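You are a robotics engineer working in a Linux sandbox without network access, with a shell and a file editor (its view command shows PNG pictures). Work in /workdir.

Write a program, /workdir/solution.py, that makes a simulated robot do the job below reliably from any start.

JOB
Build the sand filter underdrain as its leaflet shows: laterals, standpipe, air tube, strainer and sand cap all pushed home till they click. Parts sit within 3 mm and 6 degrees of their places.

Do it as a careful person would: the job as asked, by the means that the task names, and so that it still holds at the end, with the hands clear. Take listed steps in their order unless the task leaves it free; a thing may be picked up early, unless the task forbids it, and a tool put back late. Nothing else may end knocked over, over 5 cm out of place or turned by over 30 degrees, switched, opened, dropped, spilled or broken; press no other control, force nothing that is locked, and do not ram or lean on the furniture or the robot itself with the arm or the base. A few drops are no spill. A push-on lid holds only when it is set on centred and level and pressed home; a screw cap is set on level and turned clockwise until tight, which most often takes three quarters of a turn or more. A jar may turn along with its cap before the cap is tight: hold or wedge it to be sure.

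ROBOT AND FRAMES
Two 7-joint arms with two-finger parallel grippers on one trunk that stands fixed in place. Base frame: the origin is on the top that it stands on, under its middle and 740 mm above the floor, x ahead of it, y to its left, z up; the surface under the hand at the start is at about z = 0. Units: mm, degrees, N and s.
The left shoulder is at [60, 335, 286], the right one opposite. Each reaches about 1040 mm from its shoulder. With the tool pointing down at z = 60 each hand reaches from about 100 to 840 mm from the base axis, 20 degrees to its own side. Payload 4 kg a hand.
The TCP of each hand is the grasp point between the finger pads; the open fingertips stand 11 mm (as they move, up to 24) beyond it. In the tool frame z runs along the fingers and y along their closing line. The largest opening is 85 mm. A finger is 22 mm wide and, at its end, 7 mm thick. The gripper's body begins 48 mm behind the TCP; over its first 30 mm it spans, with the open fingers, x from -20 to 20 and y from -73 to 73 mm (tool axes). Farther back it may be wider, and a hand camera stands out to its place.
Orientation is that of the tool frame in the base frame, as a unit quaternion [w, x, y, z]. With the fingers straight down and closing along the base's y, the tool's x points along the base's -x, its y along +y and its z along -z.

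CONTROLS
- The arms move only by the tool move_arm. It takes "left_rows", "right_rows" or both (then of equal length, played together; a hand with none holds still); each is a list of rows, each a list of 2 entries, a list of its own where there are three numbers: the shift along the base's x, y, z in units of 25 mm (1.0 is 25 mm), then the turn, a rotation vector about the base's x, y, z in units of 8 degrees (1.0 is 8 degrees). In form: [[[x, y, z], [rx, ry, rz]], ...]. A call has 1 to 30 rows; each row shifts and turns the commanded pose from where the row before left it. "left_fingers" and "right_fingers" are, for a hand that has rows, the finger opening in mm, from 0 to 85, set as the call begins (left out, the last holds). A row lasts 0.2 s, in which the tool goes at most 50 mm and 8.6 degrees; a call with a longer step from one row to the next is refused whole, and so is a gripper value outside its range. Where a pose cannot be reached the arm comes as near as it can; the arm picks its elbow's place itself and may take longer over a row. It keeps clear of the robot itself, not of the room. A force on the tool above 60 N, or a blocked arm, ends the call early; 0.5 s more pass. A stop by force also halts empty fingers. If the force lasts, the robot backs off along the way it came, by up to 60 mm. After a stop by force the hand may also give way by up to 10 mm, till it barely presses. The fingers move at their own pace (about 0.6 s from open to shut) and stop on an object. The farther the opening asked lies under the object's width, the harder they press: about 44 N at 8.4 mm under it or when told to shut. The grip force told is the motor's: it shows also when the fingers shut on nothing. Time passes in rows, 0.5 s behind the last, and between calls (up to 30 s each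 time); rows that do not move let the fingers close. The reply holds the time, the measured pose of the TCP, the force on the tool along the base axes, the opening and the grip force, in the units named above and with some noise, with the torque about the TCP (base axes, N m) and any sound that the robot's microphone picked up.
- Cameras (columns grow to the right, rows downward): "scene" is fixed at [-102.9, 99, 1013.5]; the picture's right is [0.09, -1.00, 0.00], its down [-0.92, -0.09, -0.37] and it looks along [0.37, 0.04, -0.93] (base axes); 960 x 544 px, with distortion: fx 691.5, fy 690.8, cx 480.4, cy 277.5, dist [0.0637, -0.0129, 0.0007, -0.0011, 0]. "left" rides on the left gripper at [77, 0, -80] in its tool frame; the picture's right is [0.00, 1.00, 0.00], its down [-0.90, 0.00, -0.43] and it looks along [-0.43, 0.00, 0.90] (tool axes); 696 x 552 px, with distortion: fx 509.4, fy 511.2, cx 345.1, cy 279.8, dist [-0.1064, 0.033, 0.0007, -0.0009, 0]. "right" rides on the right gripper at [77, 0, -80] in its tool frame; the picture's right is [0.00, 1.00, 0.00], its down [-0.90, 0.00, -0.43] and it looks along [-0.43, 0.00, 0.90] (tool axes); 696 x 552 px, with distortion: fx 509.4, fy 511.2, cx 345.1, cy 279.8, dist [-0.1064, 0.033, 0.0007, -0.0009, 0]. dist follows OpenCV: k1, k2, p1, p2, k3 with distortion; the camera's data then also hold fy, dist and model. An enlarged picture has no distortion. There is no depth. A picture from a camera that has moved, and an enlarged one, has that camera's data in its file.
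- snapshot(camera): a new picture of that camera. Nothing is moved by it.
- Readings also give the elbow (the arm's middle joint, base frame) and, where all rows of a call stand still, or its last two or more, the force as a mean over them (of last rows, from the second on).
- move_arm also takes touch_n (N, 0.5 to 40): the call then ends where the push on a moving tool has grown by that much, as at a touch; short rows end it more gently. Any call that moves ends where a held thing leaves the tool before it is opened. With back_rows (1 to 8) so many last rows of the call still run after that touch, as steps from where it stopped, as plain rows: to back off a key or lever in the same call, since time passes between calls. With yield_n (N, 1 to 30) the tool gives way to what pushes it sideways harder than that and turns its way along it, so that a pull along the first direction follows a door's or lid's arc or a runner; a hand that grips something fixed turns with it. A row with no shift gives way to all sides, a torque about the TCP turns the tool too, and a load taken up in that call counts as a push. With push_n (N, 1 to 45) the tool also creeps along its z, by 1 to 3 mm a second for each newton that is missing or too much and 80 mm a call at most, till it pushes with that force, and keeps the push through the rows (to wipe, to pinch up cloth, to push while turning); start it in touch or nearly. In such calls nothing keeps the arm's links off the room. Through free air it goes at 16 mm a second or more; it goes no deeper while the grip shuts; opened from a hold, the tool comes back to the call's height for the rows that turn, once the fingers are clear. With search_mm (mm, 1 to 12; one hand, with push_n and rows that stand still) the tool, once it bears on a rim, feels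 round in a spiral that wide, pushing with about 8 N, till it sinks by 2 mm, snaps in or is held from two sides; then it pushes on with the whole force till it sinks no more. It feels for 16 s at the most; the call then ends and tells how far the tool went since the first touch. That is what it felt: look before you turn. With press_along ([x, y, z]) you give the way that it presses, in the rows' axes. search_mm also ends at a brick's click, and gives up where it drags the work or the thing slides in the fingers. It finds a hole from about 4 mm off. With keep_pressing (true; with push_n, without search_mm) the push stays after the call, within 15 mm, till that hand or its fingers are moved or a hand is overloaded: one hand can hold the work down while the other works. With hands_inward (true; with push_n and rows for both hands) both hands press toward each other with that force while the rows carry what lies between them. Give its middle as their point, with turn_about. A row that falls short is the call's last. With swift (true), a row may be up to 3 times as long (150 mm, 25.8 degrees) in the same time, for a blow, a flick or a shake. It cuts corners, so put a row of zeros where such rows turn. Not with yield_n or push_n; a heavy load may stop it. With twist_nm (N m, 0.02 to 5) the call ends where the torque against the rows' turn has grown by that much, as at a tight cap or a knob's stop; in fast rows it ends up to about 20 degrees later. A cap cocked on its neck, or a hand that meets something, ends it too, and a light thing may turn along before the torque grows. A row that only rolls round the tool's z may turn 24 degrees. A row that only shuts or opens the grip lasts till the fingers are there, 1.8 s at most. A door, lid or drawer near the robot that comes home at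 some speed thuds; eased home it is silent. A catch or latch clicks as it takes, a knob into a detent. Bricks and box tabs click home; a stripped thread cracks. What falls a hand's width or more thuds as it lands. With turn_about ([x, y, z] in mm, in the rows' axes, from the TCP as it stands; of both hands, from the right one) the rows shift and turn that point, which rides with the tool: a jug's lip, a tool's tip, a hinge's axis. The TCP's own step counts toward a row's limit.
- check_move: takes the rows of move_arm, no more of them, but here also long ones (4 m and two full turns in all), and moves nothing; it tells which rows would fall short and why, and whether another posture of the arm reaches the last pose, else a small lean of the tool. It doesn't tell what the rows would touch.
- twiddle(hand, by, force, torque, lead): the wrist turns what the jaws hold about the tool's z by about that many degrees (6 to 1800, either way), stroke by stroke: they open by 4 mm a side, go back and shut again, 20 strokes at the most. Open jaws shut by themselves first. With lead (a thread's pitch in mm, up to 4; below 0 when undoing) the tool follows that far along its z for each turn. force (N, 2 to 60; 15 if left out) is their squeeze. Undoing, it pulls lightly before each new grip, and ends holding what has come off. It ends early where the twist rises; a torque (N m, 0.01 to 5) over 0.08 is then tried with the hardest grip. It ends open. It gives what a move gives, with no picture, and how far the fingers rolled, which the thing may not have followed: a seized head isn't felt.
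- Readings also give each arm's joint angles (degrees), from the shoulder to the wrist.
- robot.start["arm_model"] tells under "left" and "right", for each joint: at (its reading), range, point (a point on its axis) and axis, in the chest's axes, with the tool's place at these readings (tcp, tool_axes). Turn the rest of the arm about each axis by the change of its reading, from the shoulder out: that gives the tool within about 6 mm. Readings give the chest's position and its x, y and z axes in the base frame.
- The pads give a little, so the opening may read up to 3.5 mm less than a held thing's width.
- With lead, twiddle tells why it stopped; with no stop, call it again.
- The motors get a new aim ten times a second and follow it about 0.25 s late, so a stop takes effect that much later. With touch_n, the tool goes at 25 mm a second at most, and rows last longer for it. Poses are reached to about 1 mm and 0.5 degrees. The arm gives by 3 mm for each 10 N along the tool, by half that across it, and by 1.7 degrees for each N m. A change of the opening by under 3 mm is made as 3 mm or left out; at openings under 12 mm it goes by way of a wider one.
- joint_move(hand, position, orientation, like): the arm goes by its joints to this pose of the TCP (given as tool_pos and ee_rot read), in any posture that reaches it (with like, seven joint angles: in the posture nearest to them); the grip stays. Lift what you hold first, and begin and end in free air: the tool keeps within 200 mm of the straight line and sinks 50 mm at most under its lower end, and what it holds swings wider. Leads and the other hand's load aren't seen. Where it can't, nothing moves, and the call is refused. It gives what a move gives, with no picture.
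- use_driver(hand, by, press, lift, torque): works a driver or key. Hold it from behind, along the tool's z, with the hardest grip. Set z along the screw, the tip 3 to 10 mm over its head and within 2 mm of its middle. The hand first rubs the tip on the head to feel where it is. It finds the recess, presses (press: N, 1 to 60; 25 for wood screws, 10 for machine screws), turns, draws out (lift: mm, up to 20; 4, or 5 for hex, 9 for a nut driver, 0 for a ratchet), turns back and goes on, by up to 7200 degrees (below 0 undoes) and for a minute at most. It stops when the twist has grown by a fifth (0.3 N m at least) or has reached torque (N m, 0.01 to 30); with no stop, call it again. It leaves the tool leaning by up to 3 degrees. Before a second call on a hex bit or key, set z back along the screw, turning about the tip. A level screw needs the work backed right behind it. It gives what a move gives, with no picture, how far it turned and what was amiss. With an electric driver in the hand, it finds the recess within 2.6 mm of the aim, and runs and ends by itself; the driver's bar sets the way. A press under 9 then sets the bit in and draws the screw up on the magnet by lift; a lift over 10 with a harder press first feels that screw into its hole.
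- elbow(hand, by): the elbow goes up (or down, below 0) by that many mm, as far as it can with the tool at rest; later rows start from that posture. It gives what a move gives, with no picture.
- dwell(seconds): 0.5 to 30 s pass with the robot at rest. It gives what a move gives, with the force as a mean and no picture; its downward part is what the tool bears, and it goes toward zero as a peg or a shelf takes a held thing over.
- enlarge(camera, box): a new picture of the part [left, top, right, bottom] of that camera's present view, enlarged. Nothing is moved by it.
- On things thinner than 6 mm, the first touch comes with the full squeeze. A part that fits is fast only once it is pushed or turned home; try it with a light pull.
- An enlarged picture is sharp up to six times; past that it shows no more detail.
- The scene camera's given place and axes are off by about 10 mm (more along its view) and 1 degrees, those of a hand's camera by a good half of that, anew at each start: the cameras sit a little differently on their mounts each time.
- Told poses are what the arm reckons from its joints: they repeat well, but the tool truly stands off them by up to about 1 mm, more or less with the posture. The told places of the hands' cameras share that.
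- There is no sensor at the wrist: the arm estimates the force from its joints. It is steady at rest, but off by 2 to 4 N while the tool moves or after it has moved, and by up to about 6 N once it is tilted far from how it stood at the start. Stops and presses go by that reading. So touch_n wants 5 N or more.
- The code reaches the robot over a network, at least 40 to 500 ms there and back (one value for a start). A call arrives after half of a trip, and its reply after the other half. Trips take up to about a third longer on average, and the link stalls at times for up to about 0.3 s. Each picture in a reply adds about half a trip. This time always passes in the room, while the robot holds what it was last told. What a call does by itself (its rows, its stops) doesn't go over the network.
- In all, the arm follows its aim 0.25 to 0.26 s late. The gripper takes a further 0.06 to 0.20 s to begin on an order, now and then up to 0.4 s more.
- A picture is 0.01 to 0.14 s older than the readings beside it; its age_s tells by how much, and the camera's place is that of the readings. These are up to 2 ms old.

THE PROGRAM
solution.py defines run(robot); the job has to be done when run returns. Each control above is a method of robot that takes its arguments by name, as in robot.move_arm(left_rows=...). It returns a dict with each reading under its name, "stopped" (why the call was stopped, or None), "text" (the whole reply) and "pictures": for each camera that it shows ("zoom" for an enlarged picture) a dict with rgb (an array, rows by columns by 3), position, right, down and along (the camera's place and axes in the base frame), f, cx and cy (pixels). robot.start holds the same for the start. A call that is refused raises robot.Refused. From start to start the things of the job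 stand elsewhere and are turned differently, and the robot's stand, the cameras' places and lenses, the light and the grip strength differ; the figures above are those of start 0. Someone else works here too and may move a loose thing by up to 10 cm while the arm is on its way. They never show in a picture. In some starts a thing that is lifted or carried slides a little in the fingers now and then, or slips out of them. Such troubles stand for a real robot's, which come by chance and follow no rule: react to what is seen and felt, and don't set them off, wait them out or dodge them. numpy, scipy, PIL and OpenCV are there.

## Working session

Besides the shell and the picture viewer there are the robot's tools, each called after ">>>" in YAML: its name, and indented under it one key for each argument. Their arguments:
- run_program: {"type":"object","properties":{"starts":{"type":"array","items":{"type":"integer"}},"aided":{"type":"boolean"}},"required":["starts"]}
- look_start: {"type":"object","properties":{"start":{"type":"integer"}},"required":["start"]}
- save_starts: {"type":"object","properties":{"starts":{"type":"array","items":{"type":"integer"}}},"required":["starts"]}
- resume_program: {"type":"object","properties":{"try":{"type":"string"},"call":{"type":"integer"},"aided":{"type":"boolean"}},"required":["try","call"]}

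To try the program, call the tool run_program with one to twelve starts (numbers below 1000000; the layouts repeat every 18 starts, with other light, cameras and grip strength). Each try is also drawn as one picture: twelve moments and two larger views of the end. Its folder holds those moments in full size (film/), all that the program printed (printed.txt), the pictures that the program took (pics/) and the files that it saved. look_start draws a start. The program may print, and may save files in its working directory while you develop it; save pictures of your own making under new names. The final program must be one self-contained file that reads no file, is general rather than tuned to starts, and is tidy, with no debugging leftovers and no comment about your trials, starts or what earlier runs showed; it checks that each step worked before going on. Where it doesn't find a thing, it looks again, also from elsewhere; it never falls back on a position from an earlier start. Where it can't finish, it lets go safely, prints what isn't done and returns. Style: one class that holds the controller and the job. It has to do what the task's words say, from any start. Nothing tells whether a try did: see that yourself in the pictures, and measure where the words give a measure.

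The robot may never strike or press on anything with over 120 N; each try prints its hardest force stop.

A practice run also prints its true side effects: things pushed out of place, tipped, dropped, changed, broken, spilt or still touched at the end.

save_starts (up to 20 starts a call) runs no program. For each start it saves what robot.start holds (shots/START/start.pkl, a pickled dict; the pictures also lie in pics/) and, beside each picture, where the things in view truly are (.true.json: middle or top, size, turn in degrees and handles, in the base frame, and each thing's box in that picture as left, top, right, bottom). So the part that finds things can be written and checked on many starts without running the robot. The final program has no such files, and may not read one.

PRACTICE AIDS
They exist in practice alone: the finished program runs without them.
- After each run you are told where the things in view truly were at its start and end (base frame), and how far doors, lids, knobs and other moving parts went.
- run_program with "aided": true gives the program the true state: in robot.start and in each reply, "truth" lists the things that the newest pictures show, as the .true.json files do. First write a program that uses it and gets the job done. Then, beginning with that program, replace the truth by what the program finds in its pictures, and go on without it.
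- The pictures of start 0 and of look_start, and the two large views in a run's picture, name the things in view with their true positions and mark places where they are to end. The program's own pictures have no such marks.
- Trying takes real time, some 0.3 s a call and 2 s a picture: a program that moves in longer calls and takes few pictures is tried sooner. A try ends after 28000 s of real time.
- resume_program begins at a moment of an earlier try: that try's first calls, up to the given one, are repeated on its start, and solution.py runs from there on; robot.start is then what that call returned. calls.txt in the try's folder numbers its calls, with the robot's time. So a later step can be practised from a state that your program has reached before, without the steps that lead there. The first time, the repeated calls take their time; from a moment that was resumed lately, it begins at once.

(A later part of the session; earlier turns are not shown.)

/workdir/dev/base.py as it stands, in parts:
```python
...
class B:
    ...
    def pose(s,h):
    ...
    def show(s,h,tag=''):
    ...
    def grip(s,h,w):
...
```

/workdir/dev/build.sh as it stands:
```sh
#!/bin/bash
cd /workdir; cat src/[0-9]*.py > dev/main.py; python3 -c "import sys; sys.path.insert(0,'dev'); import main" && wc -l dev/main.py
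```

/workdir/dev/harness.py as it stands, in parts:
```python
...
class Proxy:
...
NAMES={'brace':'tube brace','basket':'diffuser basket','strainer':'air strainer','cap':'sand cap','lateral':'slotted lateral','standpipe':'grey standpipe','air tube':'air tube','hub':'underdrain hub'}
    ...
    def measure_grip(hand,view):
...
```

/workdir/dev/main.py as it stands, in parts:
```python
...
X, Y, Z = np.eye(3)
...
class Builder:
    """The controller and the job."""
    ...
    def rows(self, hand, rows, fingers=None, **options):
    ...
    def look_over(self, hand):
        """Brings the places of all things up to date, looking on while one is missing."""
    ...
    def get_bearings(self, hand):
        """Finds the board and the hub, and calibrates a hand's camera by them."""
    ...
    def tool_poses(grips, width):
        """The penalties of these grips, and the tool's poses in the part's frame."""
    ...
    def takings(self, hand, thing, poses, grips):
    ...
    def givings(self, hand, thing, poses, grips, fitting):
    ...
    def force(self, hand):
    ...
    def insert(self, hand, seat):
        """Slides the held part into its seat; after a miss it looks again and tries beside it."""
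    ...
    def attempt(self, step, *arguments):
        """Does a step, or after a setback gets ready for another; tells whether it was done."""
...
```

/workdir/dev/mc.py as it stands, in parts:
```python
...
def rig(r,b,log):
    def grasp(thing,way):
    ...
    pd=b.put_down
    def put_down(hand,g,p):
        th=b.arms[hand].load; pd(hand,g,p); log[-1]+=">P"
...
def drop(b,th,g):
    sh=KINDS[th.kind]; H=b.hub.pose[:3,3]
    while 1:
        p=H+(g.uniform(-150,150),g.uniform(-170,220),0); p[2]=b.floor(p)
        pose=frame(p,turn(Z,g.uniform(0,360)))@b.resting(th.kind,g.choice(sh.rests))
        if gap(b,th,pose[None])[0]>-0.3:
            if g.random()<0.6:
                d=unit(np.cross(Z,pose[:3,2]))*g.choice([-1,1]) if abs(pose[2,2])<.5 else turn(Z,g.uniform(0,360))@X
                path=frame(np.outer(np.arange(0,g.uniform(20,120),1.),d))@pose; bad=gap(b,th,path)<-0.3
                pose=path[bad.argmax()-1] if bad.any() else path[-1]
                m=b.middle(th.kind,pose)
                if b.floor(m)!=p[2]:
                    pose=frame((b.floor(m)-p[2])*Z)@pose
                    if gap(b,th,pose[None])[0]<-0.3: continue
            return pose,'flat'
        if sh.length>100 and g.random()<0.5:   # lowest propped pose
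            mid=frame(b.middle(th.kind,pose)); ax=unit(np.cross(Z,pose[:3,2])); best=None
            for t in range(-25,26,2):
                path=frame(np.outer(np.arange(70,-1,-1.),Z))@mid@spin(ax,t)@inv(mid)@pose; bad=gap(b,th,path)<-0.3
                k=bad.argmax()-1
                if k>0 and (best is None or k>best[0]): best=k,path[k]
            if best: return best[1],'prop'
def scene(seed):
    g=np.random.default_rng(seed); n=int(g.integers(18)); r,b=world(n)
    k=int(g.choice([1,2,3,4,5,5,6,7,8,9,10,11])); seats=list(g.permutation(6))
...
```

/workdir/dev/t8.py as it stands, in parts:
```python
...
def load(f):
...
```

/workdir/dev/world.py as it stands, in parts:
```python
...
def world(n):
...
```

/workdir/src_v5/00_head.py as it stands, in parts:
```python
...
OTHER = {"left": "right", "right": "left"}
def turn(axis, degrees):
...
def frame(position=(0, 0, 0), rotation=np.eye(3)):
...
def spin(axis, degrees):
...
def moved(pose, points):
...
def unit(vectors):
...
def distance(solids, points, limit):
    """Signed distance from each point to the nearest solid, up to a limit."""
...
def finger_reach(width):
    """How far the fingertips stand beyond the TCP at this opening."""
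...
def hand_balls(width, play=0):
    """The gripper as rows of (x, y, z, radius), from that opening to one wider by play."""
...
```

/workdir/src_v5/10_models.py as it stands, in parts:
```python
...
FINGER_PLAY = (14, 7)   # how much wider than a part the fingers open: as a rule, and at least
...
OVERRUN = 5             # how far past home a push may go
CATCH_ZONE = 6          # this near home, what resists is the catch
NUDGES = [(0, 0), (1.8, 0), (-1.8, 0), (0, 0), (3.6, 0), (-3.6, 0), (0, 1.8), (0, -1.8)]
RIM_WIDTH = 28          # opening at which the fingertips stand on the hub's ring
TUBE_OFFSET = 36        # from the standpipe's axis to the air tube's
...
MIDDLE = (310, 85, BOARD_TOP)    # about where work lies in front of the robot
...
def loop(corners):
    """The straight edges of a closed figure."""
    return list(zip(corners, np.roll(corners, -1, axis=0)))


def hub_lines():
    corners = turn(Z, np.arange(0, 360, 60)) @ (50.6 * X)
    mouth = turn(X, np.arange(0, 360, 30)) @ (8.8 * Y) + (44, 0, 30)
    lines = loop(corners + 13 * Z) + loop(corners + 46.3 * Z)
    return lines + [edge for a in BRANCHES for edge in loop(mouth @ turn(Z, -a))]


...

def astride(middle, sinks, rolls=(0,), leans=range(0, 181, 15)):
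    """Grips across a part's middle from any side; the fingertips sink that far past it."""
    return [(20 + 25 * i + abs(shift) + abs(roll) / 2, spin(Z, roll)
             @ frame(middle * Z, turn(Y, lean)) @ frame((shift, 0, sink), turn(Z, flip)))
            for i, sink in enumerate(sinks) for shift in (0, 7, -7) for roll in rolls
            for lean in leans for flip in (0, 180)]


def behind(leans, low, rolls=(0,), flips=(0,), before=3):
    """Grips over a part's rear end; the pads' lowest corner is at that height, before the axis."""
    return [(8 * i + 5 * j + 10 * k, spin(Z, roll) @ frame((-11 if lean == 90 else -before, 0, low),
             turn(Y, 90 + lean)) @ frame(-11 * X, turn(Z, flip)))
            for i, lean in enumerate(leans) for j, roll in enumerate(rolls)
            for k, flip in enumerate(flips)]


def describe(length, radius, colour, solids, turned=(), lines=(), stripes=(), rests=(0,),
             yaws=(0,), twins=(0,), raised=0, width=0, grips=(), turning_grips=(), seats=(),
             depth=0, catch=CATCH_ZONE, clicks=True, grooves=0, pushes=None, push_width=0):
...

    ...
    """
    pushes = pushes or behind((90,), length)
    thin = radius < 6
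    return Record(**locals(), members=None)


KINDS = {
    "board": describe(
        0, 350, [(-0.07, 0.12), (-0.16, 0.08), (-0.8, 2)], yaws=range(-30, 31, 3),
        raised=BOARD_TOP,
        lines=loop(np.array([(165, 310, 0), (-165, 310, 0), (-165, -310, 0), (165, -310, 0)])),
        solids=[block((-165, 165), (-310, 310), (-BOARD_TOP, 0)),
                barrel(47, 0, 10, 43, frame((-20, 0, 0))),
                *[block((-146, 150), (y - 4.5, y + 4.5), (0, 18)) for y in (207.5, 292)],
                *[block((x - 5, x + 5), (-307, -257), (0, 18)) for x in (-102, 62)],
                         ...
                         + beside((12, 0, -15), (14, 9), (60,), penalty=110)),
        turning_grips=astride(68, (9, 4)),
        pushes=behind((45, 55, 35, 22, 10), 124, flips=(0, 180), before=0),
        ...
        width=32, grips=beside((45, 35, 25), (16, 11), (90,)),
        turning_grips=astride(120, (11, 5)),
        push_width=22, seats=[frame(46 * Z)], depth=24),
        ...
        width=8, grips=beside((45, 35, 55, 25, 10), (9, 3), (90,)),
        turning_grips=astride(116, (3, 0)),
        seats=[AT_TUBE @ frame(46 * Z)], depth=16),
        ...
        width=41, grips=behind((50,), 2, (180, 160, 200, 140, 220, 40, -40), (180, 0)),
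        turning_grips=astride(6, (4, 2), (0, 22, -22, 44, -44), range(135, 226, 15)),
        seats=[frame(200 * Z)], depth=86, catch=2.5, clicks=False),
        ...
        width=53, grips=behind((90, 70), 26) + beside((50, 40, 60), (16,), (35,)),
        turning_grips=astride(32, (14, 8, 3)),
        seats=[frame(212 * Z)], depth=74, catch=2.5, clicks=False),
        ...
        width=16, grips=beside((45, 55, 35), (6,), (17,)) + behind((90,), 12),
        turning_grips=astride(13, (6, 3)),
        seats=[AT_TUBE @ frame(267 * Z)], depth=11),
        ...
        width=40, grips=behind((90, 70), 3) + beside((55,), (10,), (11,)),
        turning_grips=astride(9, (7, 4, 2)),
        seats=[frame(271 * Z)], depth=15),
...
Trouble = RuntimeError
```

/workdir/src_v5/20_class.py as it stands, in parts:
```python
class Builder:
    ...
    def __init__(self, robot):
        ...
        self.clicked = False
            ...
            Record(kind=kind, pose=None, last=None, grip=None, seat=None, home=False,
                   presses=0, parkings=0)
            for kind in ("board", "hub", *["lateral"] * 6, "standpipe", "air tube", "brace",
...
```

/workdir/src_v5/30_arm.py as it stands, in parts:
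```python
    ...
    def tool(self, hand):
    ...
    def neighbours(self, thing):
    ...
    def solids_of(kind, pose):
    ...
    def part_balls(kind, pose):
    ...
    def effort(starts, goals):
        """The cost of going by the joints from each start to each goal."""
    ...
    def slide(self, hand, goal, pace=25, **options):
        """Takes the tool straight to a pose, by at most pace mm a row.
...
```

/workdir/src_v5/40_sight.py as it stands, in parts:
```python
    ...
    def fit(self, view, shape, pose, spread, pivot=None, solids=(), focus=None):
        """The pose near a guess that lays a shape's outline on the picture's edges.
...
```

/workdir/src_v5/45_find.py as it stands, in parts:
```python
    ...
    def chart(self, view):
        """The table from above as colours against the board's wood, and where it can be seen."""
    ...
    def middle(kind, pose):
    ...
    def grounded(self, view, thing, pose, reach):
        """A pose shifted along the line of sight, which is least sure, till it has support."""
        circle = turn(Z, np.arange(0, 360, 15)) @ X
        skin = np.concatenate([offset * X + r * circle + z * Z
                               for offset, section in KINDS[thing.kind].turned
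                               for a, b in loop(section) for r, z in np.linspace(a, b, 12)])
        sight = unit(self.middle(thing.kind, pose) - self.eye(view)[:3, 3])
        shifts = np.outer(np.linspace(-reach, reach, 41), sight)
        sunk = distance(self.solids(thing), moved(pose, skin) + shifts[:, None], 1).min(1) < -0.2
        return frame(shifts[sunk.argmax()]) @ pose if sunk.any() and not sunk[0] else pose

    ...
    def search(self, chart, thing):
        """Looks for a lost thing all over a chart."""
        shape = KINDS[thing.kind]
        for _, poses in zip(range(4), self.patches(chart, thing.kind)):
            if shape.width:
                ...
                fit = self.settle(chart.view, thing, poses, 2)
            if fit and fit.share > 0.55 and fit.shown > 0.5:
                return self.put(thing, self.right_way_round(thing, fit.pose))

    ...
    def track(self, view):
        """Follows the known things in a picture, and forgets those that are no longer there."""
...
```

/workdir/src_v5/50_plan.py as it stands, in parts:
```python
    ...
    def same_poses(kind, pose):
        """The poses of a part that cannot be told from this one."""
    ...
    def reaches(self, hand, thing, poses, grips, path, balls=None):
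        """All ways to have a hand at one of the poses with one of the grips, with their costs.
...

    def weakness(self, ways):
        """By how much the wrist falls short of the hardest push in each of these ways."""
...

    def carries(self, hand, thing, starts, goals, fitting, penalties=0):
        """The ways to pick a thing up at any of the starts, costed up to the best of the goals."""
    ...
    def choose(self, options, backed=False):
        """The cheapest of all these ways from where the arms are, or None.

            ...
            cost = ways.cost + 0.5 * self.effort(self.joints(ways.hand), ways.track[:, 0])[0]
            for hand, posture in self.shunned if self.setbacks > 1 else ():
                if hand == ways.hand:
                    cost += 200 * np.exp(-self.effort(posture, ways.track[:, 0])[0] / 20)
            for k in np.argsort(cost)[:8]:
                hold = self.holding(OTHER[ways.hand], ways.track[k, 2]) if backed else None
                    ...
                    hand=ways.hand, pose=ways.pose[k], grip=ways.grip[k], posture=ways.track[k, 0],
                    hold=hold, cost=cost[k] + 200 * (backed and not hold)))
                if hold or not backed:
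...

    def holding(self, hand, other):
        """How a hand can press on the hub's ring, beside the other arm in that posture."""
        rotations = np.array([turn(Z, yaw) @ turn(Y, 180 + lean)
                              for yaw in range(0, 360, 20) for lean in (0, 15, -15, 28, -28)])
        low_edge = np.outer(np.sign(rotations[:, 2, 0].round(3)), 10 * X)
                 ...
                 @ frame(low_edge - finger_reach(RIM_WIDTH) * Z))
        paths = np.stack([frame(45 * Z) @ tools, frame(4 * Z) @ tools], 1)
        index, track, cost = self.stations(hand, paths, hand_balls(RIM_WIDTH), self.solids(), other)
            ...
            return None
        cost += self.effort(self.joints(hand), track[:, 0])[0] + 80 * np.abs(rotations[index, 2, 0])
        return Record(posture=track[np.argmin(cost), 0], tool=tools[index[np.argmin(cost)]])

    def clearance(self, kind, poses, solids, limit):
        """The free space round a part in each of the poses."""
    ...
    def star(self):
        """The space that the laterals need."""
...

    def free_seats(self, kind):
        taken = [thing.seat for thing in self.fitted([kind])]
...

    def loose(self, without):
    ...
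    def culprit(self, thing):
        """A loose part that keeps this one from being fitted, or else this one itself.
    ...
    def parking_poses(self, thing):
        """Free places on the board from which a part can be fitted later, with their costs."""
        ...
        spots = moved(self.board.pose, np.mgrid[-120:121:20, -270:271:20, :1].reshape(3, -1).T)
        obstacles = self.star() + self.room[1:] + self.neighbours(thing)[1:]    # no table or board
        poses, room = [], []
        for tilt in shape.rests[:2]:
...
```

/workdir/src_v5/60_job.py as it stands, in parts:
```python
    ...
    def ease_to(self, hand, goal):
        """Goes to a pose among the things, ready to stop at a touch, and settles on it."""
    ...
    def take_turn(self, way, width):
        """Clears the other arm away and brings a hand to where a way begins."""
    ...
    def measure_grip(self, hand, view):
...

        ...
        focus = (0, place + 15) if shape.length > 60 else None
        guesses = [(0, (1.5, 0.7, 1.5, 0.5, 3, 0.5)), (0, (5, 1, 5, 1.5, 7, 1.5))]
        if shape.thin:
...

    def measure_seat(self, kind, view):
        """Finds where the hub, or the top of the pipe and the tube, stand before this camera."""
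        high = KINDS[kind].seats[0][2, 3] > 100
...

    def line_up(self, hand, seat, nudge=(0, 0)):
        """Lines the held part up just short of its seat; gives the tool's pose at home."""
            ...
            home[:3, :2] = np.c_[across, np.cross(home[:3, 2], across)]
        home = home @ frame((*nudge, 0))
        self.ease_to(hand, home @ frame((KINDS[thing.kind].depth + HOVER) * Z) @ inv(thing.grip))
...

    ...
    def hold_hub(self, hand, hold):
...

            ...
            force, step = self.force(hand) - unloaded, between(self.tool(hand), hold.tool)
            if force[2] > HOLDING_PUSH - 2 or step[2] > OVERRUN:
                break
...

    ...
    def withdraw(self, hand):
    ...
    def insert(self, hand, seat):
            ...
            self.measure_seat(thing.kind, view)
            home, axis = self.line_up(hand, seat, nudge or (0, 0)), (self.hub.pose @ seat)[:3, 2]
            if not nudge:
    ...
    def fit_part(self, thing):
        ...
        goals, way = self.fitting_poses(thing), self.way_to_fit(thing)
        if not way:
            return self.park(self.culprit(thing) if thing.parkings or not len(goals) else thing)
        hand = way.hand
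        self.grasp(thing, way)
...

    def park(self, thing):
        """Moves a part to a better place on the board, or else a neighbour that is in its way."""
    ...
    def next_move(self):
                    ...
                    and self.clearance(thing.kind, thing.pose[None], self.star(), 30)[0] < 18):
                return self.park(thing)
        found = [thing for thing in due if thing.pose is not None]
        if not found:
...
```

```bash
cd /workdir/dev; cat > ed.py <<'E'
import glob
def sub(*args,n=1):
    a,b=args[-2:]; hits=[f for f in sorted(glob.glob('/workdir/src/[0-9]*.py')) if a in open(f).read()]
    if len(hits)!=1 or (n==1 and open(hits[0]).read().count(a)!=1): print('!!! NOT APPLIED',hits,repr(a[:90])); return
    s=open(hits[0]).read(); open(hits[0],'w').write(s.replace(a,b))
def between(a,b,new):
    f,=[f for f in glob.glob('/workdir/src/[0-9]*.py') if a in open(f).read()]
    s=open(f).read(); i=s.index(a); j=s.index(b,i); open(f,'w').write(s[:i]+new+s[j:])
H,MO,C,A,S,F,P,J='00_head.py 10_models.py 20_class.py 30_arm.py 40_sight.py 45_find.py 50_plan.py 60_job.py'.split()
E
cat > /tmp/e1.py <<'E'
from ed import *
sub('''NUDGES = [(0, 0), (1.8, 0), (-1.8, 0), (0, 0), (3.6, 0), (-3.6, 0), (0, 1.8), (0, -1.8)]
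RIM_WIDTH = 28 ''','''# Where to try a part at its seat, time after time: shifts across the seat and a turn about it.
NUDGES = [(0, 0, 0), (1.8, 0, 0), (-1.8, 0, 0), (0, 0, 3), (0, 0, -3), (3.6, 0, 0), (-3.6, 0, 0),
          (0, 1.8, 0), (0, -1.8, 0), (0, 0, 6), (0, 0, -6)]
DRAGS = np.concatenate([turn(Z, np.arange(0, 360, 15)) @ (length * X) for length in (20, 40, 70)])
RIM_WIDTH = 32 ''')
sub('''def hub_lines():''','''def fingertips_down(width, leans):
    """The tool's poses, all round, in which the fingertips' lowest edge is at the origin."""
    rotations = np.array([turn(Z, yaw) @ turn(Y, 180 + lean)
                          for yaw in range(0, 360, 20) for lean in leans])
    low_edge = np.outer(np.sign(rotations[:, 2, 0].round(3)), 10 * X)
    return frame(rotation=rotations) @ frame(low_edge - finger_reach(width) * Z)


def hub_lines():''')
between('def astride(','def behind(','''def astride(places, sinks, rolls=(0,), leans=range(0, 181, 15), shifts=(0, 7, -7)):
    """Grips across a part from any side, at places along it; the fingertips sink past its axis."""
    return [(20 + 25 * i + abs(shift) + abs(roll) / 2 + 2 * abs(place - places[0]), spin(Z, roll)
             @ frame(place * Z, turn(Y, lean)) @ frame((shift, 0, sink), turn(Z, flip)))
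            for place in places for i, sink in enumerate(sinks) for shift in shifts
            for roll in rolls for lean in leans for flip in (0, 180)]


def crosswise(places, sinks):
    """Grips across a long part that lies on its side."""
    return astride(places, sinks, leans=range(30, 151, 15), shifts=(0,))


''')
sub('astride(68, (9, 4))','crosswise((68, 76, 60, 88, 48, 100, 36, 112), (9, 4))')
sub('astride(120, (11, 5))','crosswise((120, 110, 130, 95, 175, 75, 195), (11, 5))')
sub('astride(116, (3, 0))','crosswise((116, 104, 128, 88, 144, 70, 162), (3, 0))')
sub('astride(6, (4, 2)','astride((6,), (4, 2)')
sub('astride(32, ','astride((32,), ')
sub('astride(13, ','astride((13,), ')
sub('astride(9, ','astride((9,), ')
sub('(y - 4.5, y + 4.5), (0, 18)) for y in (207.5, 292)','(y - 6, y + 6), (0, 18)) for y in (207.5, 292)')
sub('''    thin = radius < 6
''','''    thin = radius < 6
    skin = np.array([offset * X + r * outward + z * Z for offset, section in turned
                     for a, b in loop(section)
                     for r, z in np.linspace(a, b, 2 + int(norm(b - a) / 6))
                     for outward in turn(Z, np.arange(0, 360, 15)) @ X])
''')
sub('''    return list(zip(corners, np.roll(corners, -1, axis=0)))''','''    return list(zip(np.array(corners), np.roll(corners, -1, axis=0)))''')
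between('        circle = turn(Z, np.arange(0, 360, 15)) @ X\n','        sight = unit(','')
sub('''        sunk = distance(self.solids(thing), moved(pose, skin) + shifts[:, None], 1).min(1) < -0.2
''','''        skins = moved(pose, KINDS[thing.kind].skin) + shifts[:, None]
        sunk = distance(self.solids(thing), skins, 1).min(1) < -0.2
''')
sub('''        """Looks for a lost thing all over a chart."""
        shape = KINDS[thing.kind]
''','''        """Looks for a lost thing all over a chart; after setbacks, less of it has to show."""
        shape, leeway = KINDS[thing.kind], 0.02 * self.setbacks
''')
sub('fit.share > 0.55 and fit.shown > 0.5:','fit.share > 0.55 - leeway and fit.shown > 0.5 - 2 * leeway:')
between('''        rotations = np.array([turn(Z, yaw) @ turn(Y, 180 + lean)
                              for yaw in range(0, 360, 20) for lean in (0, 15''','        paths = np.stack([frame(45','''        ring = frame(self.hub.pose[:3, 3] + KINDS["hub"].length * Z)
        tools = ring @ fingertips_down(RIM_WIDTH, (0, 15, -15, 28, -28))
''')
sub('80 * np.abs(rotations[index, 2, 0])','80 * np.abs(tools[index, 2, 0])')
between('            for hand, posture in self.shunned if','            for k in np.argsort(cost)[:8]','''            tips = (ways.pose @ ways.grip)[:, :3] @ (0, 0, 20, 1)
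            for other in self.shunned if self.setbacks > 1 else ():
                cost += 200 * np.exp(-norm(tips - other.tip, axis=1) / 10)
                if other.hand == ways.hand:
                    cost += 200 * np.exp(-self.effort(other.posture, ways.track[:, 0])[0] / 20)
''')
sub('''                    hold=hold, cost=cost[k] + 200 * (backed and not hold)))''','''                    tip=tips[k], hold=hold, cost=cost[k] + 200 * (backed and not hold)))''')
sub('''        if best:
            self.chosen = best.hand, best.posture
''','''        self.chosen = best or self.chosen
''')
sub('''    def weakness(self, ways):''','''    def draggings(self, hand, thing, shift):
        """The ways to set the shut fingertips on top of a part and to draw it along."""
        def path(tools, _):
            ends = frame(shift) @ tools
            return [tools @ frame(-60 * Z), tools, (tools + ends) / 2, ends, frame(30 * Z) @ ends]

        shape = KINDS[thing.kind]
        skin, tops = moved(thing.pose, shape.skin), self.part_balls(thing.kind, thing.pose)[:, :3]
        for top in tops:
            top[2] = skin[norm((skin - top)[:, :2], axis=1) < shape.radius + 2, 2].max()
        ways = self.reaches(hand, thing, frame(tops), fingertips_down(0, (0, 20, -20, 40, -40)),
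                            path, hand_balls(0))
        ways.cost += norm(tops - self.middle(thing.kind, thing.pose), axis=1)[ways.goal]
        ways.cost += 60 * np.abs(ways.grip[:, 2, 0])
        return ways

    def free_drags(self, thing):
        """The shifts that nothing is in the way of and that give a part more room, best first."""
        skin = moved(thing.pose, KINDS[thing.kind].skin[::5])
        sweeps = skin + np.linspace(0, DRAGS, 9)[:, :, None]
        gaps = distance(self.solids(thing), sweeps, 1).min(2)
        room = distance(self.obstacles(thing), sweeps[[0, -1]], 45).mean(2)
        inward = norm(skin.mean(0) - MIDDLE) - norm(skin.mean(0) + DRAGS - MIDDLE, axis=1)
        gain = room[1] - room[0] + 0.05 * inward
        gain[gaps.min(0) < gaps[0].clip(None, 0) - 1.5] = 0
        return [DRAGS[k] for k in np.argsort(-gain) if gain[k] > 0]

    def weakness(self, ways):''')
sub('''        obstacles = self.star() + self.room[1:] + self.neighbours(thing)[1:]    # no table or board
''','''        obstacles = self.star() + self.obstacles(thing)
''')
sub('''    def free_seats(self, kind):''','''    def obstacles(self, thing):
        """All that may be in a thing's way, which the tops of the table and the board are not."""
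        return self.room[1:] + self.neighbours(thing)[1:]

    def free_seats(self, kind):''')
between('        guesses = [(0, (1.5, 0.7','\n    def measure_seat','''        narrow, wide = (1.5, 0.7, 1.5, 0.5, 3, 0.5), (5, 1, 5, 1.5, 7, 1.5)
        near = [(0, 0, narrow), (0, 0, wide)]
        slides = (0, -12, 12, -24, 24, -36, 36) if shape.length > 60 else (0, -6, 6)
        far = [(slid, turned, wide) for slid in slides for turned in (0, -14, 14, -28, 28)]
        if shape.thin:
            focus, endwise = (0, 15), (0.1, 0.7, 2, 0.3, 0.1, 0.3)
            near = [(slid, 0, endwise) for slid in (0, -5, 5, -10)]
            far = [(slid, 0, endwise) for slid in range(-40, 41, 5)]
        for guesses in near, far:
            fits = [self.fit(view, shape, pads @ spin(Y, turned) @ inv(pads) @ tool @ thing.grip
                             @ frame(slid * Z), spread, pads, (), focus)
                    for slid, turned, spread in guesses]
            shares = [fit.share - 0.05 * (k > 0) if fit else 0 for k, fit in enumerate(fits)]
            if max(shares) > 0.45:
                thing.grip = inv(tool) @ fits[np.argmax(shares)].pose
                return
        raise Trouble(f"the {thing.kind} is not to be made out in the fingers")
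''')
sub('def line_up(self, hand, seat, nudge=(0, 0)):','def line_up(self, hand, seat, nudge):')
sub('home = home @ frame((*nudge, 0))','home = home @ frame((*nudge[:2], 0), turn(Z, nudge[2]))')
sub('nudge or (0, 0))','nudge or NUDGES[0])')
sub('or step[2] > OVERRUN:','or norm(step[:3]) > OVERRUN:')
sub('''        if not way:
            return self.park(self.culprit(thing) if thing.parkings or not len(goals) else thing)
''','''        if self.setbacks in (3, 5):
            return self.relocate(thing)
        if not way:
            return self.relocate(self.culprit(thing) if thing.moves or not len(goals) else thing)
''')
between('    def park(self, thing):','    def put_down(','''    def relocate(self, thing):
        """Moves a part to a better place, or else a neighbour that may be in its way."""
        def away(other):
            solids = self.solids_of(thing.kind, thing.pose)
            return self.clearance(other.kind, other.pose[None], solids, 99)[0]

        near = [other for other in sorted(self.loose(thing), key=away) if away(other) < 70]
        movable = [thing] * (thing.moves < 10) + [part for part in near[:2] if part.moves < 2]
        means = (self.park, self.drag) if self.setbacks < 4 else (self.drag, self.park)
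        for move, part in product(means, movable):
            if move(part):
                part.moves += 1
                return
        raise Trouble(f"the {thing.kind} cannot be reached")

    def park(self, thing):
        """Sets a part down in a free place on the board; tells whether there was a way to."""
        for self.play in FINGER_PLAY:
            goals, penalties = self.parking_poses(thing)
            starts = self.same_poses(thing.kind, thing.pose)
            way = self.choose([self.carries(hand, thing, starts, goals, False, penalties)
                               for hand in OTHER])
            if way:
                self.grasp(thing, way)
                self.put_down(way.hand, goals, penalties)
                return True
        return False

    def drag(self, thing):
        """Draws a part out into the open under the fingertips; tells whether there was a way to."""
        for shift in self.free_drags(thing)[:12]:
            way = self.choose([self.draggings(hand, thing, shift) for hand in OTHER])
            if way:
                hand, touch = way.hand, way.pose @ way.grip
                self.take_turn(way, 0)
                self.ease_to(hand, touch @ frame(-10 * Z))
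                self.slide(hand, frame(-7 * Z) @ touch, pace=2, touch_n=6)
                self.slide(hand, frame(shift - Z) @ self.tool(hand), pace=4, touch_n=15)
                self.withdraw(hand)
                thing.pose, thing.last = None, frame(shift) @ thing.pose
                return True
        return False

''')
sub('                return self.park(thing)\n','                return self.relocate(thing)\n')
sub('parkings=0','moves=0')
E
PYTHONPATH=. python3 /tmp/e1.py; bash build.sh; export OMP_NUM_THREADS=1 OPENBLAS_NUM_THREADS=1; timeout 550 python3 mc.py 0 5 9 10 27 28 40 46 > /tmp/mc_a.txt 2>&1 & timeout 550 python3 mc.py 62 66 72 84 92 98 100 > /tmp/mc_b.txt 2>&1; wait; cat /tmp/mc_a.txt /tmp/mc_b.txt | cut -c1-250
```

```text
1801 dev/main.py
OK   0 L15 k7 air tube flat [69 42  5] [ 0.9 -0.4  0. ] 2s air t:l15@168>P air t:l45@99>fit
OK   5 L12 k9 basket flat [ 46 -79  25] [0. 0. 1.] 7s DRAG baske [ 35 -61] r-0.0 baske:r90@47>fit
FAIL 9 L7 k10 strainer flat [ 144 -152   13] [-0.  0. -1.] 91s cap:r70@28>P cap:r70@28>P DRAG strai [-61  35] r-0.0 DRAG strai [-19   5] r-0.0 !strainer cannot be reached
FAIL 10 L13 k11 cap flat [ 74 -19   9] [0. 0. 1.] 3s !cap cannot be reached
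OK   27 L0 k8 brace flat [-63   3   6] [0. 0. 1.] 4s DRAG brace [-70   0] r-0.0 brace:r50@27>fit
FAIL 28 L11 k10 strainer flat [-97  34  13] [-0. -0. -1.] 14s DRAG strai [-28 -28] r-0.3 !strainer cannot be reached
FAIL 40 L10 k8 brace flat [ 16 117   6] [0. 0. 1.] 5s !brace cannot be reached
FAIL 46 L9 k10 strainer flat [ 48 171  13] [ 0.  0. -1.] 53s DRAG strai [ 18 -68] r-0.0 DRAG strai [10 17] r-0.0 DRAG strai [-14 -14] r-0.0 !strainer cannot be reached
OK   62 L8 k7 air tube flat [-203 -108   -4] [-0.4  0.9  0. ] 5s DRAG air t [ 0 70] r-0.3 air t:r15@122>P air t:l45@99>fit
OK   66 L16 k11 cap flat [-81   9   9] [ 0. -0. -1.] 9s DRAG cap [-68 -18] r-0.3 cap:l-45@-7>P cap:l55@24>fit
FAIL 72 L17 k10 strainer flat [57 -5  8] [-0.4 -0.9  0. ] 4s !strainer cannot be reached
OK   84 L11 k8 brace flat [ 45 -60   6] [0. 0. 1.] 48s baske:r90@47>P baske:r90@47>P DRAG brace [  5 -19] r-0.0 brace:l90@27T>P brace:r50@27>fit
OK   92 L8 k7 air tube flat [-200  -91   -4] [0.3 1.  0. ] 9s DRAG air t [ 17 -10] r0.3 DRAG air t [  0 -40] l-0.6 air t:l-15@82>P air t:r45@99>fit
OK   98 L6 k11 cap flat [ -31 -153   20] [-0.2  1.   0. ] 4s DRAG cap [-68  18] l-0.0 cap:r55@24>fit
FAIL 100 L13 k10 strainer flat [123  98  13] [ 0.  0. -1.] 34s DRAG strai [-61  35] r-0.0 DRAG strai [  0 -20] r-0.0 !strainer cannot be reached
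```

```bash
cd /workdir/dev; cat > /tmp/e2.py <<'E'
from ed import *
between('        shape = KINDS[thing.kind]\n        skin, tops = moved','        ways = self.reaches(hand, thing, frame(tops)','''        shape = KINDS[thing.kind]
        skin = moved(thing.pose, shape.skin[::5])
        around = cdist(skin[:, :2], skin[:, :2]) < shape.radius + 2
        tops = skin[skin[:, 2] > (around * skin[:, 2]).max(1) - 1.5]
        tops = np.r_[[tops.mean(0)], self.random.permutation(tops)[:14]]
''')
sub("norm(tops - self.middle(thing.kind, thing.pose), axis=1)[ways.goal]","norm(tops - tops[0], axis=1)[ways.goal]")
E
PYTHONPATH=. python3 /tmp/e2.py; bash build.sh; export OMP_NUM_THREADS=1 OPENBLAS_NUM_THREADS=1; timeout 550 python3 mc.py 10 40 72 > /tmp/mc_a.txt 2>&1 &
cat > /tmp/w1.py <<'E'
from mc import *
from p6 import why
r,b,th,name=scene(100); print(name); th.pose=frame((-61,15,0))@th.pose
sh=KINDS['strainer']; pen,G=b.tool_poses([*sh.grips,*sh.turning_grips],16)
goals,pens=b.parking_poses(th); print(len(goals),np.sort(pens)[:5],np.unique(goals[:,:3,3].round(-1),axis=0)[::3])
for h in OTHER:
    t=b.takings(h,th,b.same_poses('strainer',th.pose),G); ch=sorted(set(t.choice)); print(h,[(c,G[c,:3,2].round(1).tolist()) for c in ch][:60:3])
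    for c in ch[::4]:
        g=b.givings(h,th,goals,G[c][None],False); print(c,len(g.cost),end='; ')
    print()
E
PYTHONPATH=. python3 /tmp/w1.py; wait; cat /tmp/mc_a.txt | cut -c1-250
```

```text
1802 dev/main.py
OK   10 L13 k11 cap flat [ 74 -19   9] [0. 0. 1.] 4s DRAG cap [68 18] r-0.0 cap:r90@26>fit
OK   40 L10 k8 brace flat [ 16 117   6] [0. 0. 1.] 6s DRAG brace [ 39 -10] r-0.0 brace:l50@27>fit
FAIL 72 L17 k10 strainer flat [57 -5  8] [-0.4 -0.9  0. ] 5s !strainer cannot be reachedTraceback (most recent call last):
  File "/tmp/w1.py", line 1, in <module>
    from mc import *
  File "/workdir/dev/mc.py", line 2, in <module>
    from world import *
  File "/workdir/dev/world.py", line 1, in <module>
    from fake import *
  File "/workdir/dev/fake.py", line 3, in <module>
    import main as M
  File "/workdir/dev/main.py", line 12, in <module>
    import cv2
ModuleNotFoundError: No module named 'cv2'
```

```bash
cd /workdir/dev; cp /tmp/w1.py w1.py; export OMP_NUM_THREADS=1 OPENBLAS_NUM_THREADS=1; python3 w1.py
```

```text
100 L13 k10 strainer flat [123  98  13] [ 0.  0. -1.]
120 [-96.5 -96.4 -96.1 -96.  -95.8] [[160. -50.  20.]
 [170. -50.  20.]
 [180. -40.  20.]
 [180. 240.  20.]
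 [190. 230.  20.]
 [200. 230.  20.]
 [340. -50.  20.]
 [340. 230.  20.]
 [350. -50.  20.]
 [350. 230.  20.]
 [360. -50.  20.]
 [360. 230.  20.]
 [400. -90.  20.]
 [410. -90.  20.]
 [420. -90.  20.]]
left [(np.int64(4), [0.0, 0.0, 1.0]), (np.int64(7), [0.3, 0.0, 1.0]), (np.int64(10), [0.7, 0.0, 0.7]), (np.int64(31), [0.0, 0.0, 1.0]), (np.int64(34), [0.5, 0.0, 0.9]), (np.int64(37), [0.7, 0.0, 0.7]), (np.int64(57), [0.0, 0.0, 1.0]), (np.int64(82), [0.0, 0.0, 1.0]), (np.int64(85), [0.3, 0.0, 1.0]), (np.int64(88), [0.7, 0.0, 0.7]), (np.int64(108), [0.0, 0.0, 1.0]), (np.int64(111), [0.3, 0.0, 1.0]), (np.int64(114), [0.7, 0.0, 0.7]), (np.int64(134), [0.0, 0.0, 1.0]), (np.int64(137), [0.3, 0.0, 1.0])]
4 0; 8 0; 30 0; 34 0; 38 0; 59 0; 85 0; 89 0; 110 0; 114 0; 135 0; 139 84; 
right [(np.int64(4), [0.0, 0.0, 1.0]), (np.int64(7), [0.3, 0.0, 1.0]), (np.int64(10), [0.7, 0.0, 0.7]), (np.int64(31), [0.0, 0.0, 1.0]), (np.int64(34), [0.5, 0.0, 0.9]), (np.int64(37), [0.7, 0.0, 0.7]), (np.int64(58), [0.3, 0.0, 1.0]), (np.int64(83), [0.0, 0.0, 1.0]), (np.int64(86), [0.5, 0.0, 0.9]), (np.int64(89), [0.7, 0.0, 0.7]), (np.int64(110), [0.3, 0.0, 1.0]), (np.int64(113), [0.5, 0.0, 0.9]), (np.int64(134), [0.0, 0.0, 1.0]), (np.int64(137), [0.3, 0.0, 1.0])]
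4 0; 8 0; 30 0; 34 0; 56 0; 82 0; 86 0; 108 0; 112 0; 134 0; 138 0; 
```

```bash
cd /workdir/dev; python3 - <<'E'
from ed import *
between('        onward, tried = np.full','            give.cost += np.broadcast_to','''        onward, useful = np.full(len(take.cost), np.inf), []
        for choice in dict.fromkeys(take.choice[np.argsort(take.cost)]):
            alike = any(np.allclose(grips[choice, :3, :3], grips[k, :3, :3]) for k in useful)
            if alike and not fitting or len(useful) == 16:
                continue
            give = self.givings(hand, thing, goals, grips[choice][None], fitting)
            useful += [choice] if len(give.cost) else []
''')
E
bash build.sh; export OMP_NUM_THREADS=1 OPENBLAS_NUM_THREADS=1; (python3 mc.py 9 28 46 100;  python3 mc.py r 120 200) > /tmp/mc_a.txt 2>&1 &
python3 mc.py r 200 290 > /tmp/mc_b.txt 2>&1 &
sleep 560; cat /tmp/mc_a.txt /tmp/mc_b.txt | cut -c1-4 | sort | uniq -c; grep -hE "^FAIL|DRAG|^[^O]" /tmp/mc_a.txt /tmp/mc_b.txt | cut -c1-220
```

```text
1802 dev/main.py
    146 OK  
OK   121 L4 k7 air tube flat [ 36 -36   5] [-0.8 -0.6  0. ] 32s baske:r50@44>P baske:r50@44>P DRAG air t [40  0] l-0.0 air t:l10@83>fit
OK   122 L15 k9 basket flat [41 77 25] [0. 0. 1.] 11s DRAG baske [35 61] r-0.0 baske:r90@47>fit
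OK   134 L14 k11 cap flat [-45  50   9] [0. 0. 1.] 5s DRAG cap [-18  68] r-0.0 cap:r90@26>fit
OK   179 L17 k11 cap flat [111 -26  20] [ 1.  -0.3  0. ] 10s DRAG cap [28 28] r-0.0 cap:l-0@9>P cap:l55@24>fit
OK   185 L5 k3 lateral flat [-23 123  14] [ 0.1 -1.   0. ] 47s later:r-15@64>P strai:r90@36>P later:r-0@68>P later:l-30@60>P strai:r90@36>P DRAG later [-35 -20] r-0.0 later:l25@60>fit
OK   210 L4 k8 brace flat [93 73  6] [0. 0. 1.] 37s strai:r90@36>P strai:r90@36>P DRAG brace [ 35 -61] l-0.0 brace:l75@26>P brace:l50@27>fit
OK   219 L2 k8 brace flat [-32 121   6] [0. 0. 1.] 16s DRAG brace [-35  20] r-0.0 brace:r90@25>P brace:l50@27>fit
OK   257 L13 k8 brace flat [  8 181   6] [0. 0. 1.] 35s strai:r90@36>P strai:r90@36>P DRAG brace [-61 -35] r-0.0 brace:l50@27>fit
```

```bash
cd /workdir/dev; cat > t10.py <<'E'
"""measure_grip on stored views: t10.py [perturb] files"""
from world import *
import sys,time
from harness import NAMES as N2
r,b=world(0)
def test(f,slid=0,turned=0):
    d=pickle.load(open(f,'rb')); b.things,b.arms,b.now=d['things'],d['arms'],d['now']; hand=d['hand']; th=b.arms[hand].load
    if th is None or not d['truth']: return
    v=d['view']; v.rgb=v.rgb.astype(np.float32); b.check_load=lambda h:None; sh=KINDS[th.kind]
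    place=inv(th.grip)[2,3]; lean=np.degrees(np.arctan2(th.grip[0,2],th.grip[2,2])); pads=frame(moved(th.grip,place*Z[None])[0],turn(Y,lean))
    th.grip=pads@spin(Y,turned)@inv(pads)@th.grip@frame(slid*Z)
    fits=[]; fit=Builder.fit
    def logged(*a,**k):
        x=fit(b,*a,**k); fits.append(x); return x
    b.fit=logged; t0=time.time()
    try: b.measure_grip(hand,v); ok='ok  '
    except Trouble: ok='FAIL'
    pose=d['tool']@th.grip; c=moved(pose,np.array([[-11.5*(th.kind=='brace'),0,sh.length/2]]))[0]
    ts=[t for t in d['truth'] if t['name']==N2[th.kind] and 'centre' in t]
    if not ts: return
    t=min(ts,key=lambda t:norm(t['centre']-c)); e=norm(c-t['centre']); te=np.degrees(np.arccos(np.clip(pose[2,2],-1,1)))-t['tilt']
    s=sorted([round(float(x.share),2) for x in fits if x],reverse=True)
    print(ok,f[8:],th.kind,slid,turned,f'err {e:.1f} tilt {te:.1f} n{len(fits)}',s[:6],f'{time.time()-t0:.1f}s','WRONG'*bool(ok!='FAIL' and (e>3 or abs(te)>4)),flush=True)
if __name__=='__main__':
    if sys.argv[1]=='p':
        g=np.random.default_rng(int(sys.argv[2])); fs=sorted(glob.glob('../runs/03*/dbg/[0-9]*.pkl'))
        for f in g.choice(fs,int(sys.argv[3])):
            k=[a.load.kind for a in pickle.load(open(f,'rb'))['arms'].values() if a.load]
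            if not k: continue
            L=KINDS[k[0]].length
            test(f,int(g.uniform(-30,30) if L>60 else g.uniform(-7,7)),0 if k[0]=='air tube' else int(g.uniform(-22,22)))
    else:
        for f in sys.argv[1:]: test(f)
E
export OMP_NUM_THREADS=1 OPENBLAS_NUM_THREADS=1; python3 t10.py $(ls ../runs/0*/dbg/*gripfail.jpg | sed 's/_gripfail.jpg/.pkl/' | while read f; do [ -f $f ] && echo $f; done); python3 t10.py p 0 90 > /tmp/t10.txt; cut -c1-4 /tmp/t10.txt | sort | uniq -c; grep -E "FAIL|WRONG" /tmp/t10.txt; cat /tmp/mc_a.txt /tmp/mc_b.txt | cut -c1-4 | sort | uniq -c;  grep -h FAIL /tmp/mc_a.txt /tmp/mc_b.txt | cut -c1-200
```

```text
ok   029_start231/dbg/0205.pkl lateral 0 0 err 1.7 tilt -0.2 n37 [0.56, 0.56, 0.38, 0.36, 0.35, 0.35] 2.2s 
ok   034_start310/dbg/0575.pkl lateral 0 0 err 1.3 tilt -0.7 n37 [0.78, 0.78, 0.76, 0.76, 0.72, 0.53] 2.5s 
ok   034_start310/dbg/0590.pkl lateral 0 0 err 2.1 tilt -0.4 n37 [0.7, 0.69, 0.68, 0.68, 0.5, 0.47] 2.5s 
ok   034_start319/dbg/0473.pkl lateral 0 0 err 1.1 tilt -0.2 n37 [0.72, 0.71, 0.71, 0.7, 0.38, 0.34] 2.4s 
      3 FAIL
     87 ok  
FAIL 034_start310/dbg/0590.pkl lateral 23 -12 err 50.8 tilt -18.4 n37 [0.3, 0.28, 0.28, 0.26, 0.25, 0.24] 2.3s 
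ok   034_start308/dbg/0935.pkl strainer 6 19 err 2.7 tilt 12.1 n2 [0.63, 0.42] 0.1s WRONG
FAIL 034_start310/dbg/0590.pkl lateral 25 -10 err 52.9 tilt -16.4 n37 [0.3, 0.26, 0.25, 0.25, 0.25, 0.24] 2.2s 
ok   034_start308/dbg/0701.pkl standpipe -29 11 err 29.3 tilt 0.6 n2 [0.73, 0.73] 0.0s WRONG
ok   034_start308/dbg/0940.pkl strainer 1 20 err 1.4 tilt 11.9 n2 [0.61, 0.58] 0.1s WRONG
ok   034_start319/dbg/0584.pkl lateral 19 -21 err 57.0 tilt -0.6 n37 [0.61, 0.59, 0.57, 0.56, 0.56, 0.55] 1.6s WRONG
ok   034_start319/dbg/0518.pkl lateral 9 -9 err 21.1 tilt 8.9 n37 [0.79, 0.69, 0.58, 0.58, 0.57, 0.54] 0.7s WRONG
FAIL 034_start310/dbg/0575.pkl lateral 28 12 err 56.6 tilt 5.0 n37 [0.28, 0.28, 0.24, 0.22, 0.22, 0.22] 2.7s 
ok   034_start310/dbg/0151.pkl strainer 5 16 err 7.8 tilt -18.0 n2 [0.58, 0.57] 0.1s WRONG
ok   034_start308/dbg/0809.pkl brace 1 20 err 13.1 tilt 9.2 n2 [0.52, 0.26] 0.1s WRONG
    170 OK  
```

```bash
cd /workdir; cat > solution.py <<'X'
import sys,os
sys.path.insert(0,'/workdir/dev')
import main as M, harness, numpy as np
M.print=lambda *a:None
def body(b):
    for h in M.OTHER: b.get_bearings(h)
    b.look_over(b.hand)
    fd=b.free_drags; rows=b.rows
    def rows2(h,r,**k):
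        x=rows(h,r,**k)
        if 'touch_n' in k: b.log('   rows',k,b.tool(h)[:3,3],'F',b.force(h))
        return x
    def test(th,way=None):
        shifts=[s for s in M.DRAGS if 30<M.norm(s)<50 and b.clearance(th.kind,M.frame(np.outer([.5,1],s))@th.pose,b.obstacles(th),9).min()>3]
        if way=='along': shifts=[s for s in shifts if abs(M.unit(s)@th.pose[:3,2])>0.96]
        if way=='across': shifts=[s for s in shifts if abs(M.unit(s)@th.pose[:3,2])<0.2]
        b.free_drags=lambda t:sorted(shifts,key=lambda s:M.norm(b.middle(th.kind,th.pose)+s-M.MIDDLE))
        m0=b.middle(th.kind,th.pose); z0=th.pose[:3,2]; b.rows=rows2
        ok=b.drag(th); b.rows=rows; want=b.middle(th.kind,th.last)-m0; b.look_over(b.hand)
        b.log('RESULT',th.kind,way,ok,'want',want,'got',None if th.pose is None else b.middle(th.kind,th.pose)-m0,z0,None if th.pose is None else th.pose[:3,2])
    for th in b.parts[8:]: b.attempt(test,th)
    for th in (b.parts[2],b.parts[7]):
        b.attempt(b.park,th); b.look_over(b.hand)
        for way in ('along','across'): b.attempt(test,th,way)
def run(robot):
    harness.go(robot,M,body=body)
X
```

```text
(no output)
```

>>> run_program:
  starts: [3]
  aided: true

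```text
start 3: the program ran to its end; ended at 545 s after 277 calls; force stops 0; side effects: none; picture: runs/035_start3/film.png
truly, at the start (base frame, mm): tube brace middle [414.0, -52.0, 15.0], turned -17.0 degrees; diffuser basket middle [257.0, -147.0, 34.0], turned 69.0 degrees; slotted lateral middle [212.0, 302.0, 27.0], turned 0.0 degrees; slotted lateral middle [264.0, 302.0, 27.0], turned 0.0 degrees; slotted lateral middle [316.0, 302.0, 27.0], turned 0.0 degrees; slotted lateral middle [368.0, 302.0, 27.0], turned 0.0 degrees; slotted lateral middle [420.0, 302.0, 27.0], turned 0.0 degrees; slotted lateral middle [472.0, 302.0, 27.0], turned 0.0 degrees; grey standpipe middle [320.0, -222.0, 31.0], turned -90.0 degrees; air tube middle [489.0, -116.0, 27.0], turned 180.0 degrees; air strainer middle [184.0, 95.0, 17.0], turned -140.0 degrees; sand cap middle [232.0, -64.0, 18.0], turned 40.0 degrees; underdrain hub middle [320.0, 60.0, 44.0], turned -90.0 degrees; vacuum head leaflet middle [619.0, 390.0, 133.0], turned -90.0 degrees; underdrain board middle [340.0, 60.0, 14.0], turned -90.0 degrees; underdrain leaflet middle [619.0, -40.0, 133.0], turned -90.0 degrees
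truly, at the end (base frame, mm): tube brace middle [414.0, -52.0, 15.0], turned -18.0 degrees; diffuser basket middle [268.0, -101.0, 34.0], turned -24.0 degrees; slotted lateral middle [212.0, 302.0, 27.0], turned 0.0 degrees; slotted lateral middle [264.0, 302.0, 27.0], turned 0.0 degrees; slotted lateral middle [396.0, -123.0, 22.0], turned 121.0 degrees; slotted lateral middle [368.0, 302.0, 27.0], turned 0.0 degrees; slotted lateral middle [420.0, 302.0, 27.0], turned 0.0 degrees; slotted lateral middle [472.0, 302.0, 27.0], turned 0.0 degrees; grey standpipe middle [320.0, -222.0, 31.0], turned -90.0 degrees; air tube middle [221.0, -131.0, 13.0], turned -120.0 degrees; air strainer middle [187.0, 91.0, 17.0], turned -47.0 degrees; sand cap middle [232.0, -64.0, 18.0], turned 40.0 degrees; kit box leaflet middle [504.0, -460.0, 121.0], turned -90.0 degrees; teal swim shirt middle [304.0, -419.0, 11.0], its own corners (two of the hem, then the upper outer ends) [[280.0, -299.0, 13.0], [346.0, -301.0, 9.0], [374.0, -388.0, 9.0], [232.0, -386.0, 11.0]], the middle of its top edge [302.0, -294.0, 8.0], 27% lying open; underdrain hub middle [320.0, 60.0, 44.0], turned -90.0 degrees; silver electrode plate middle [165.0, -585.0, 71.0], turned -90.0 degrees
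END t 544.3
```

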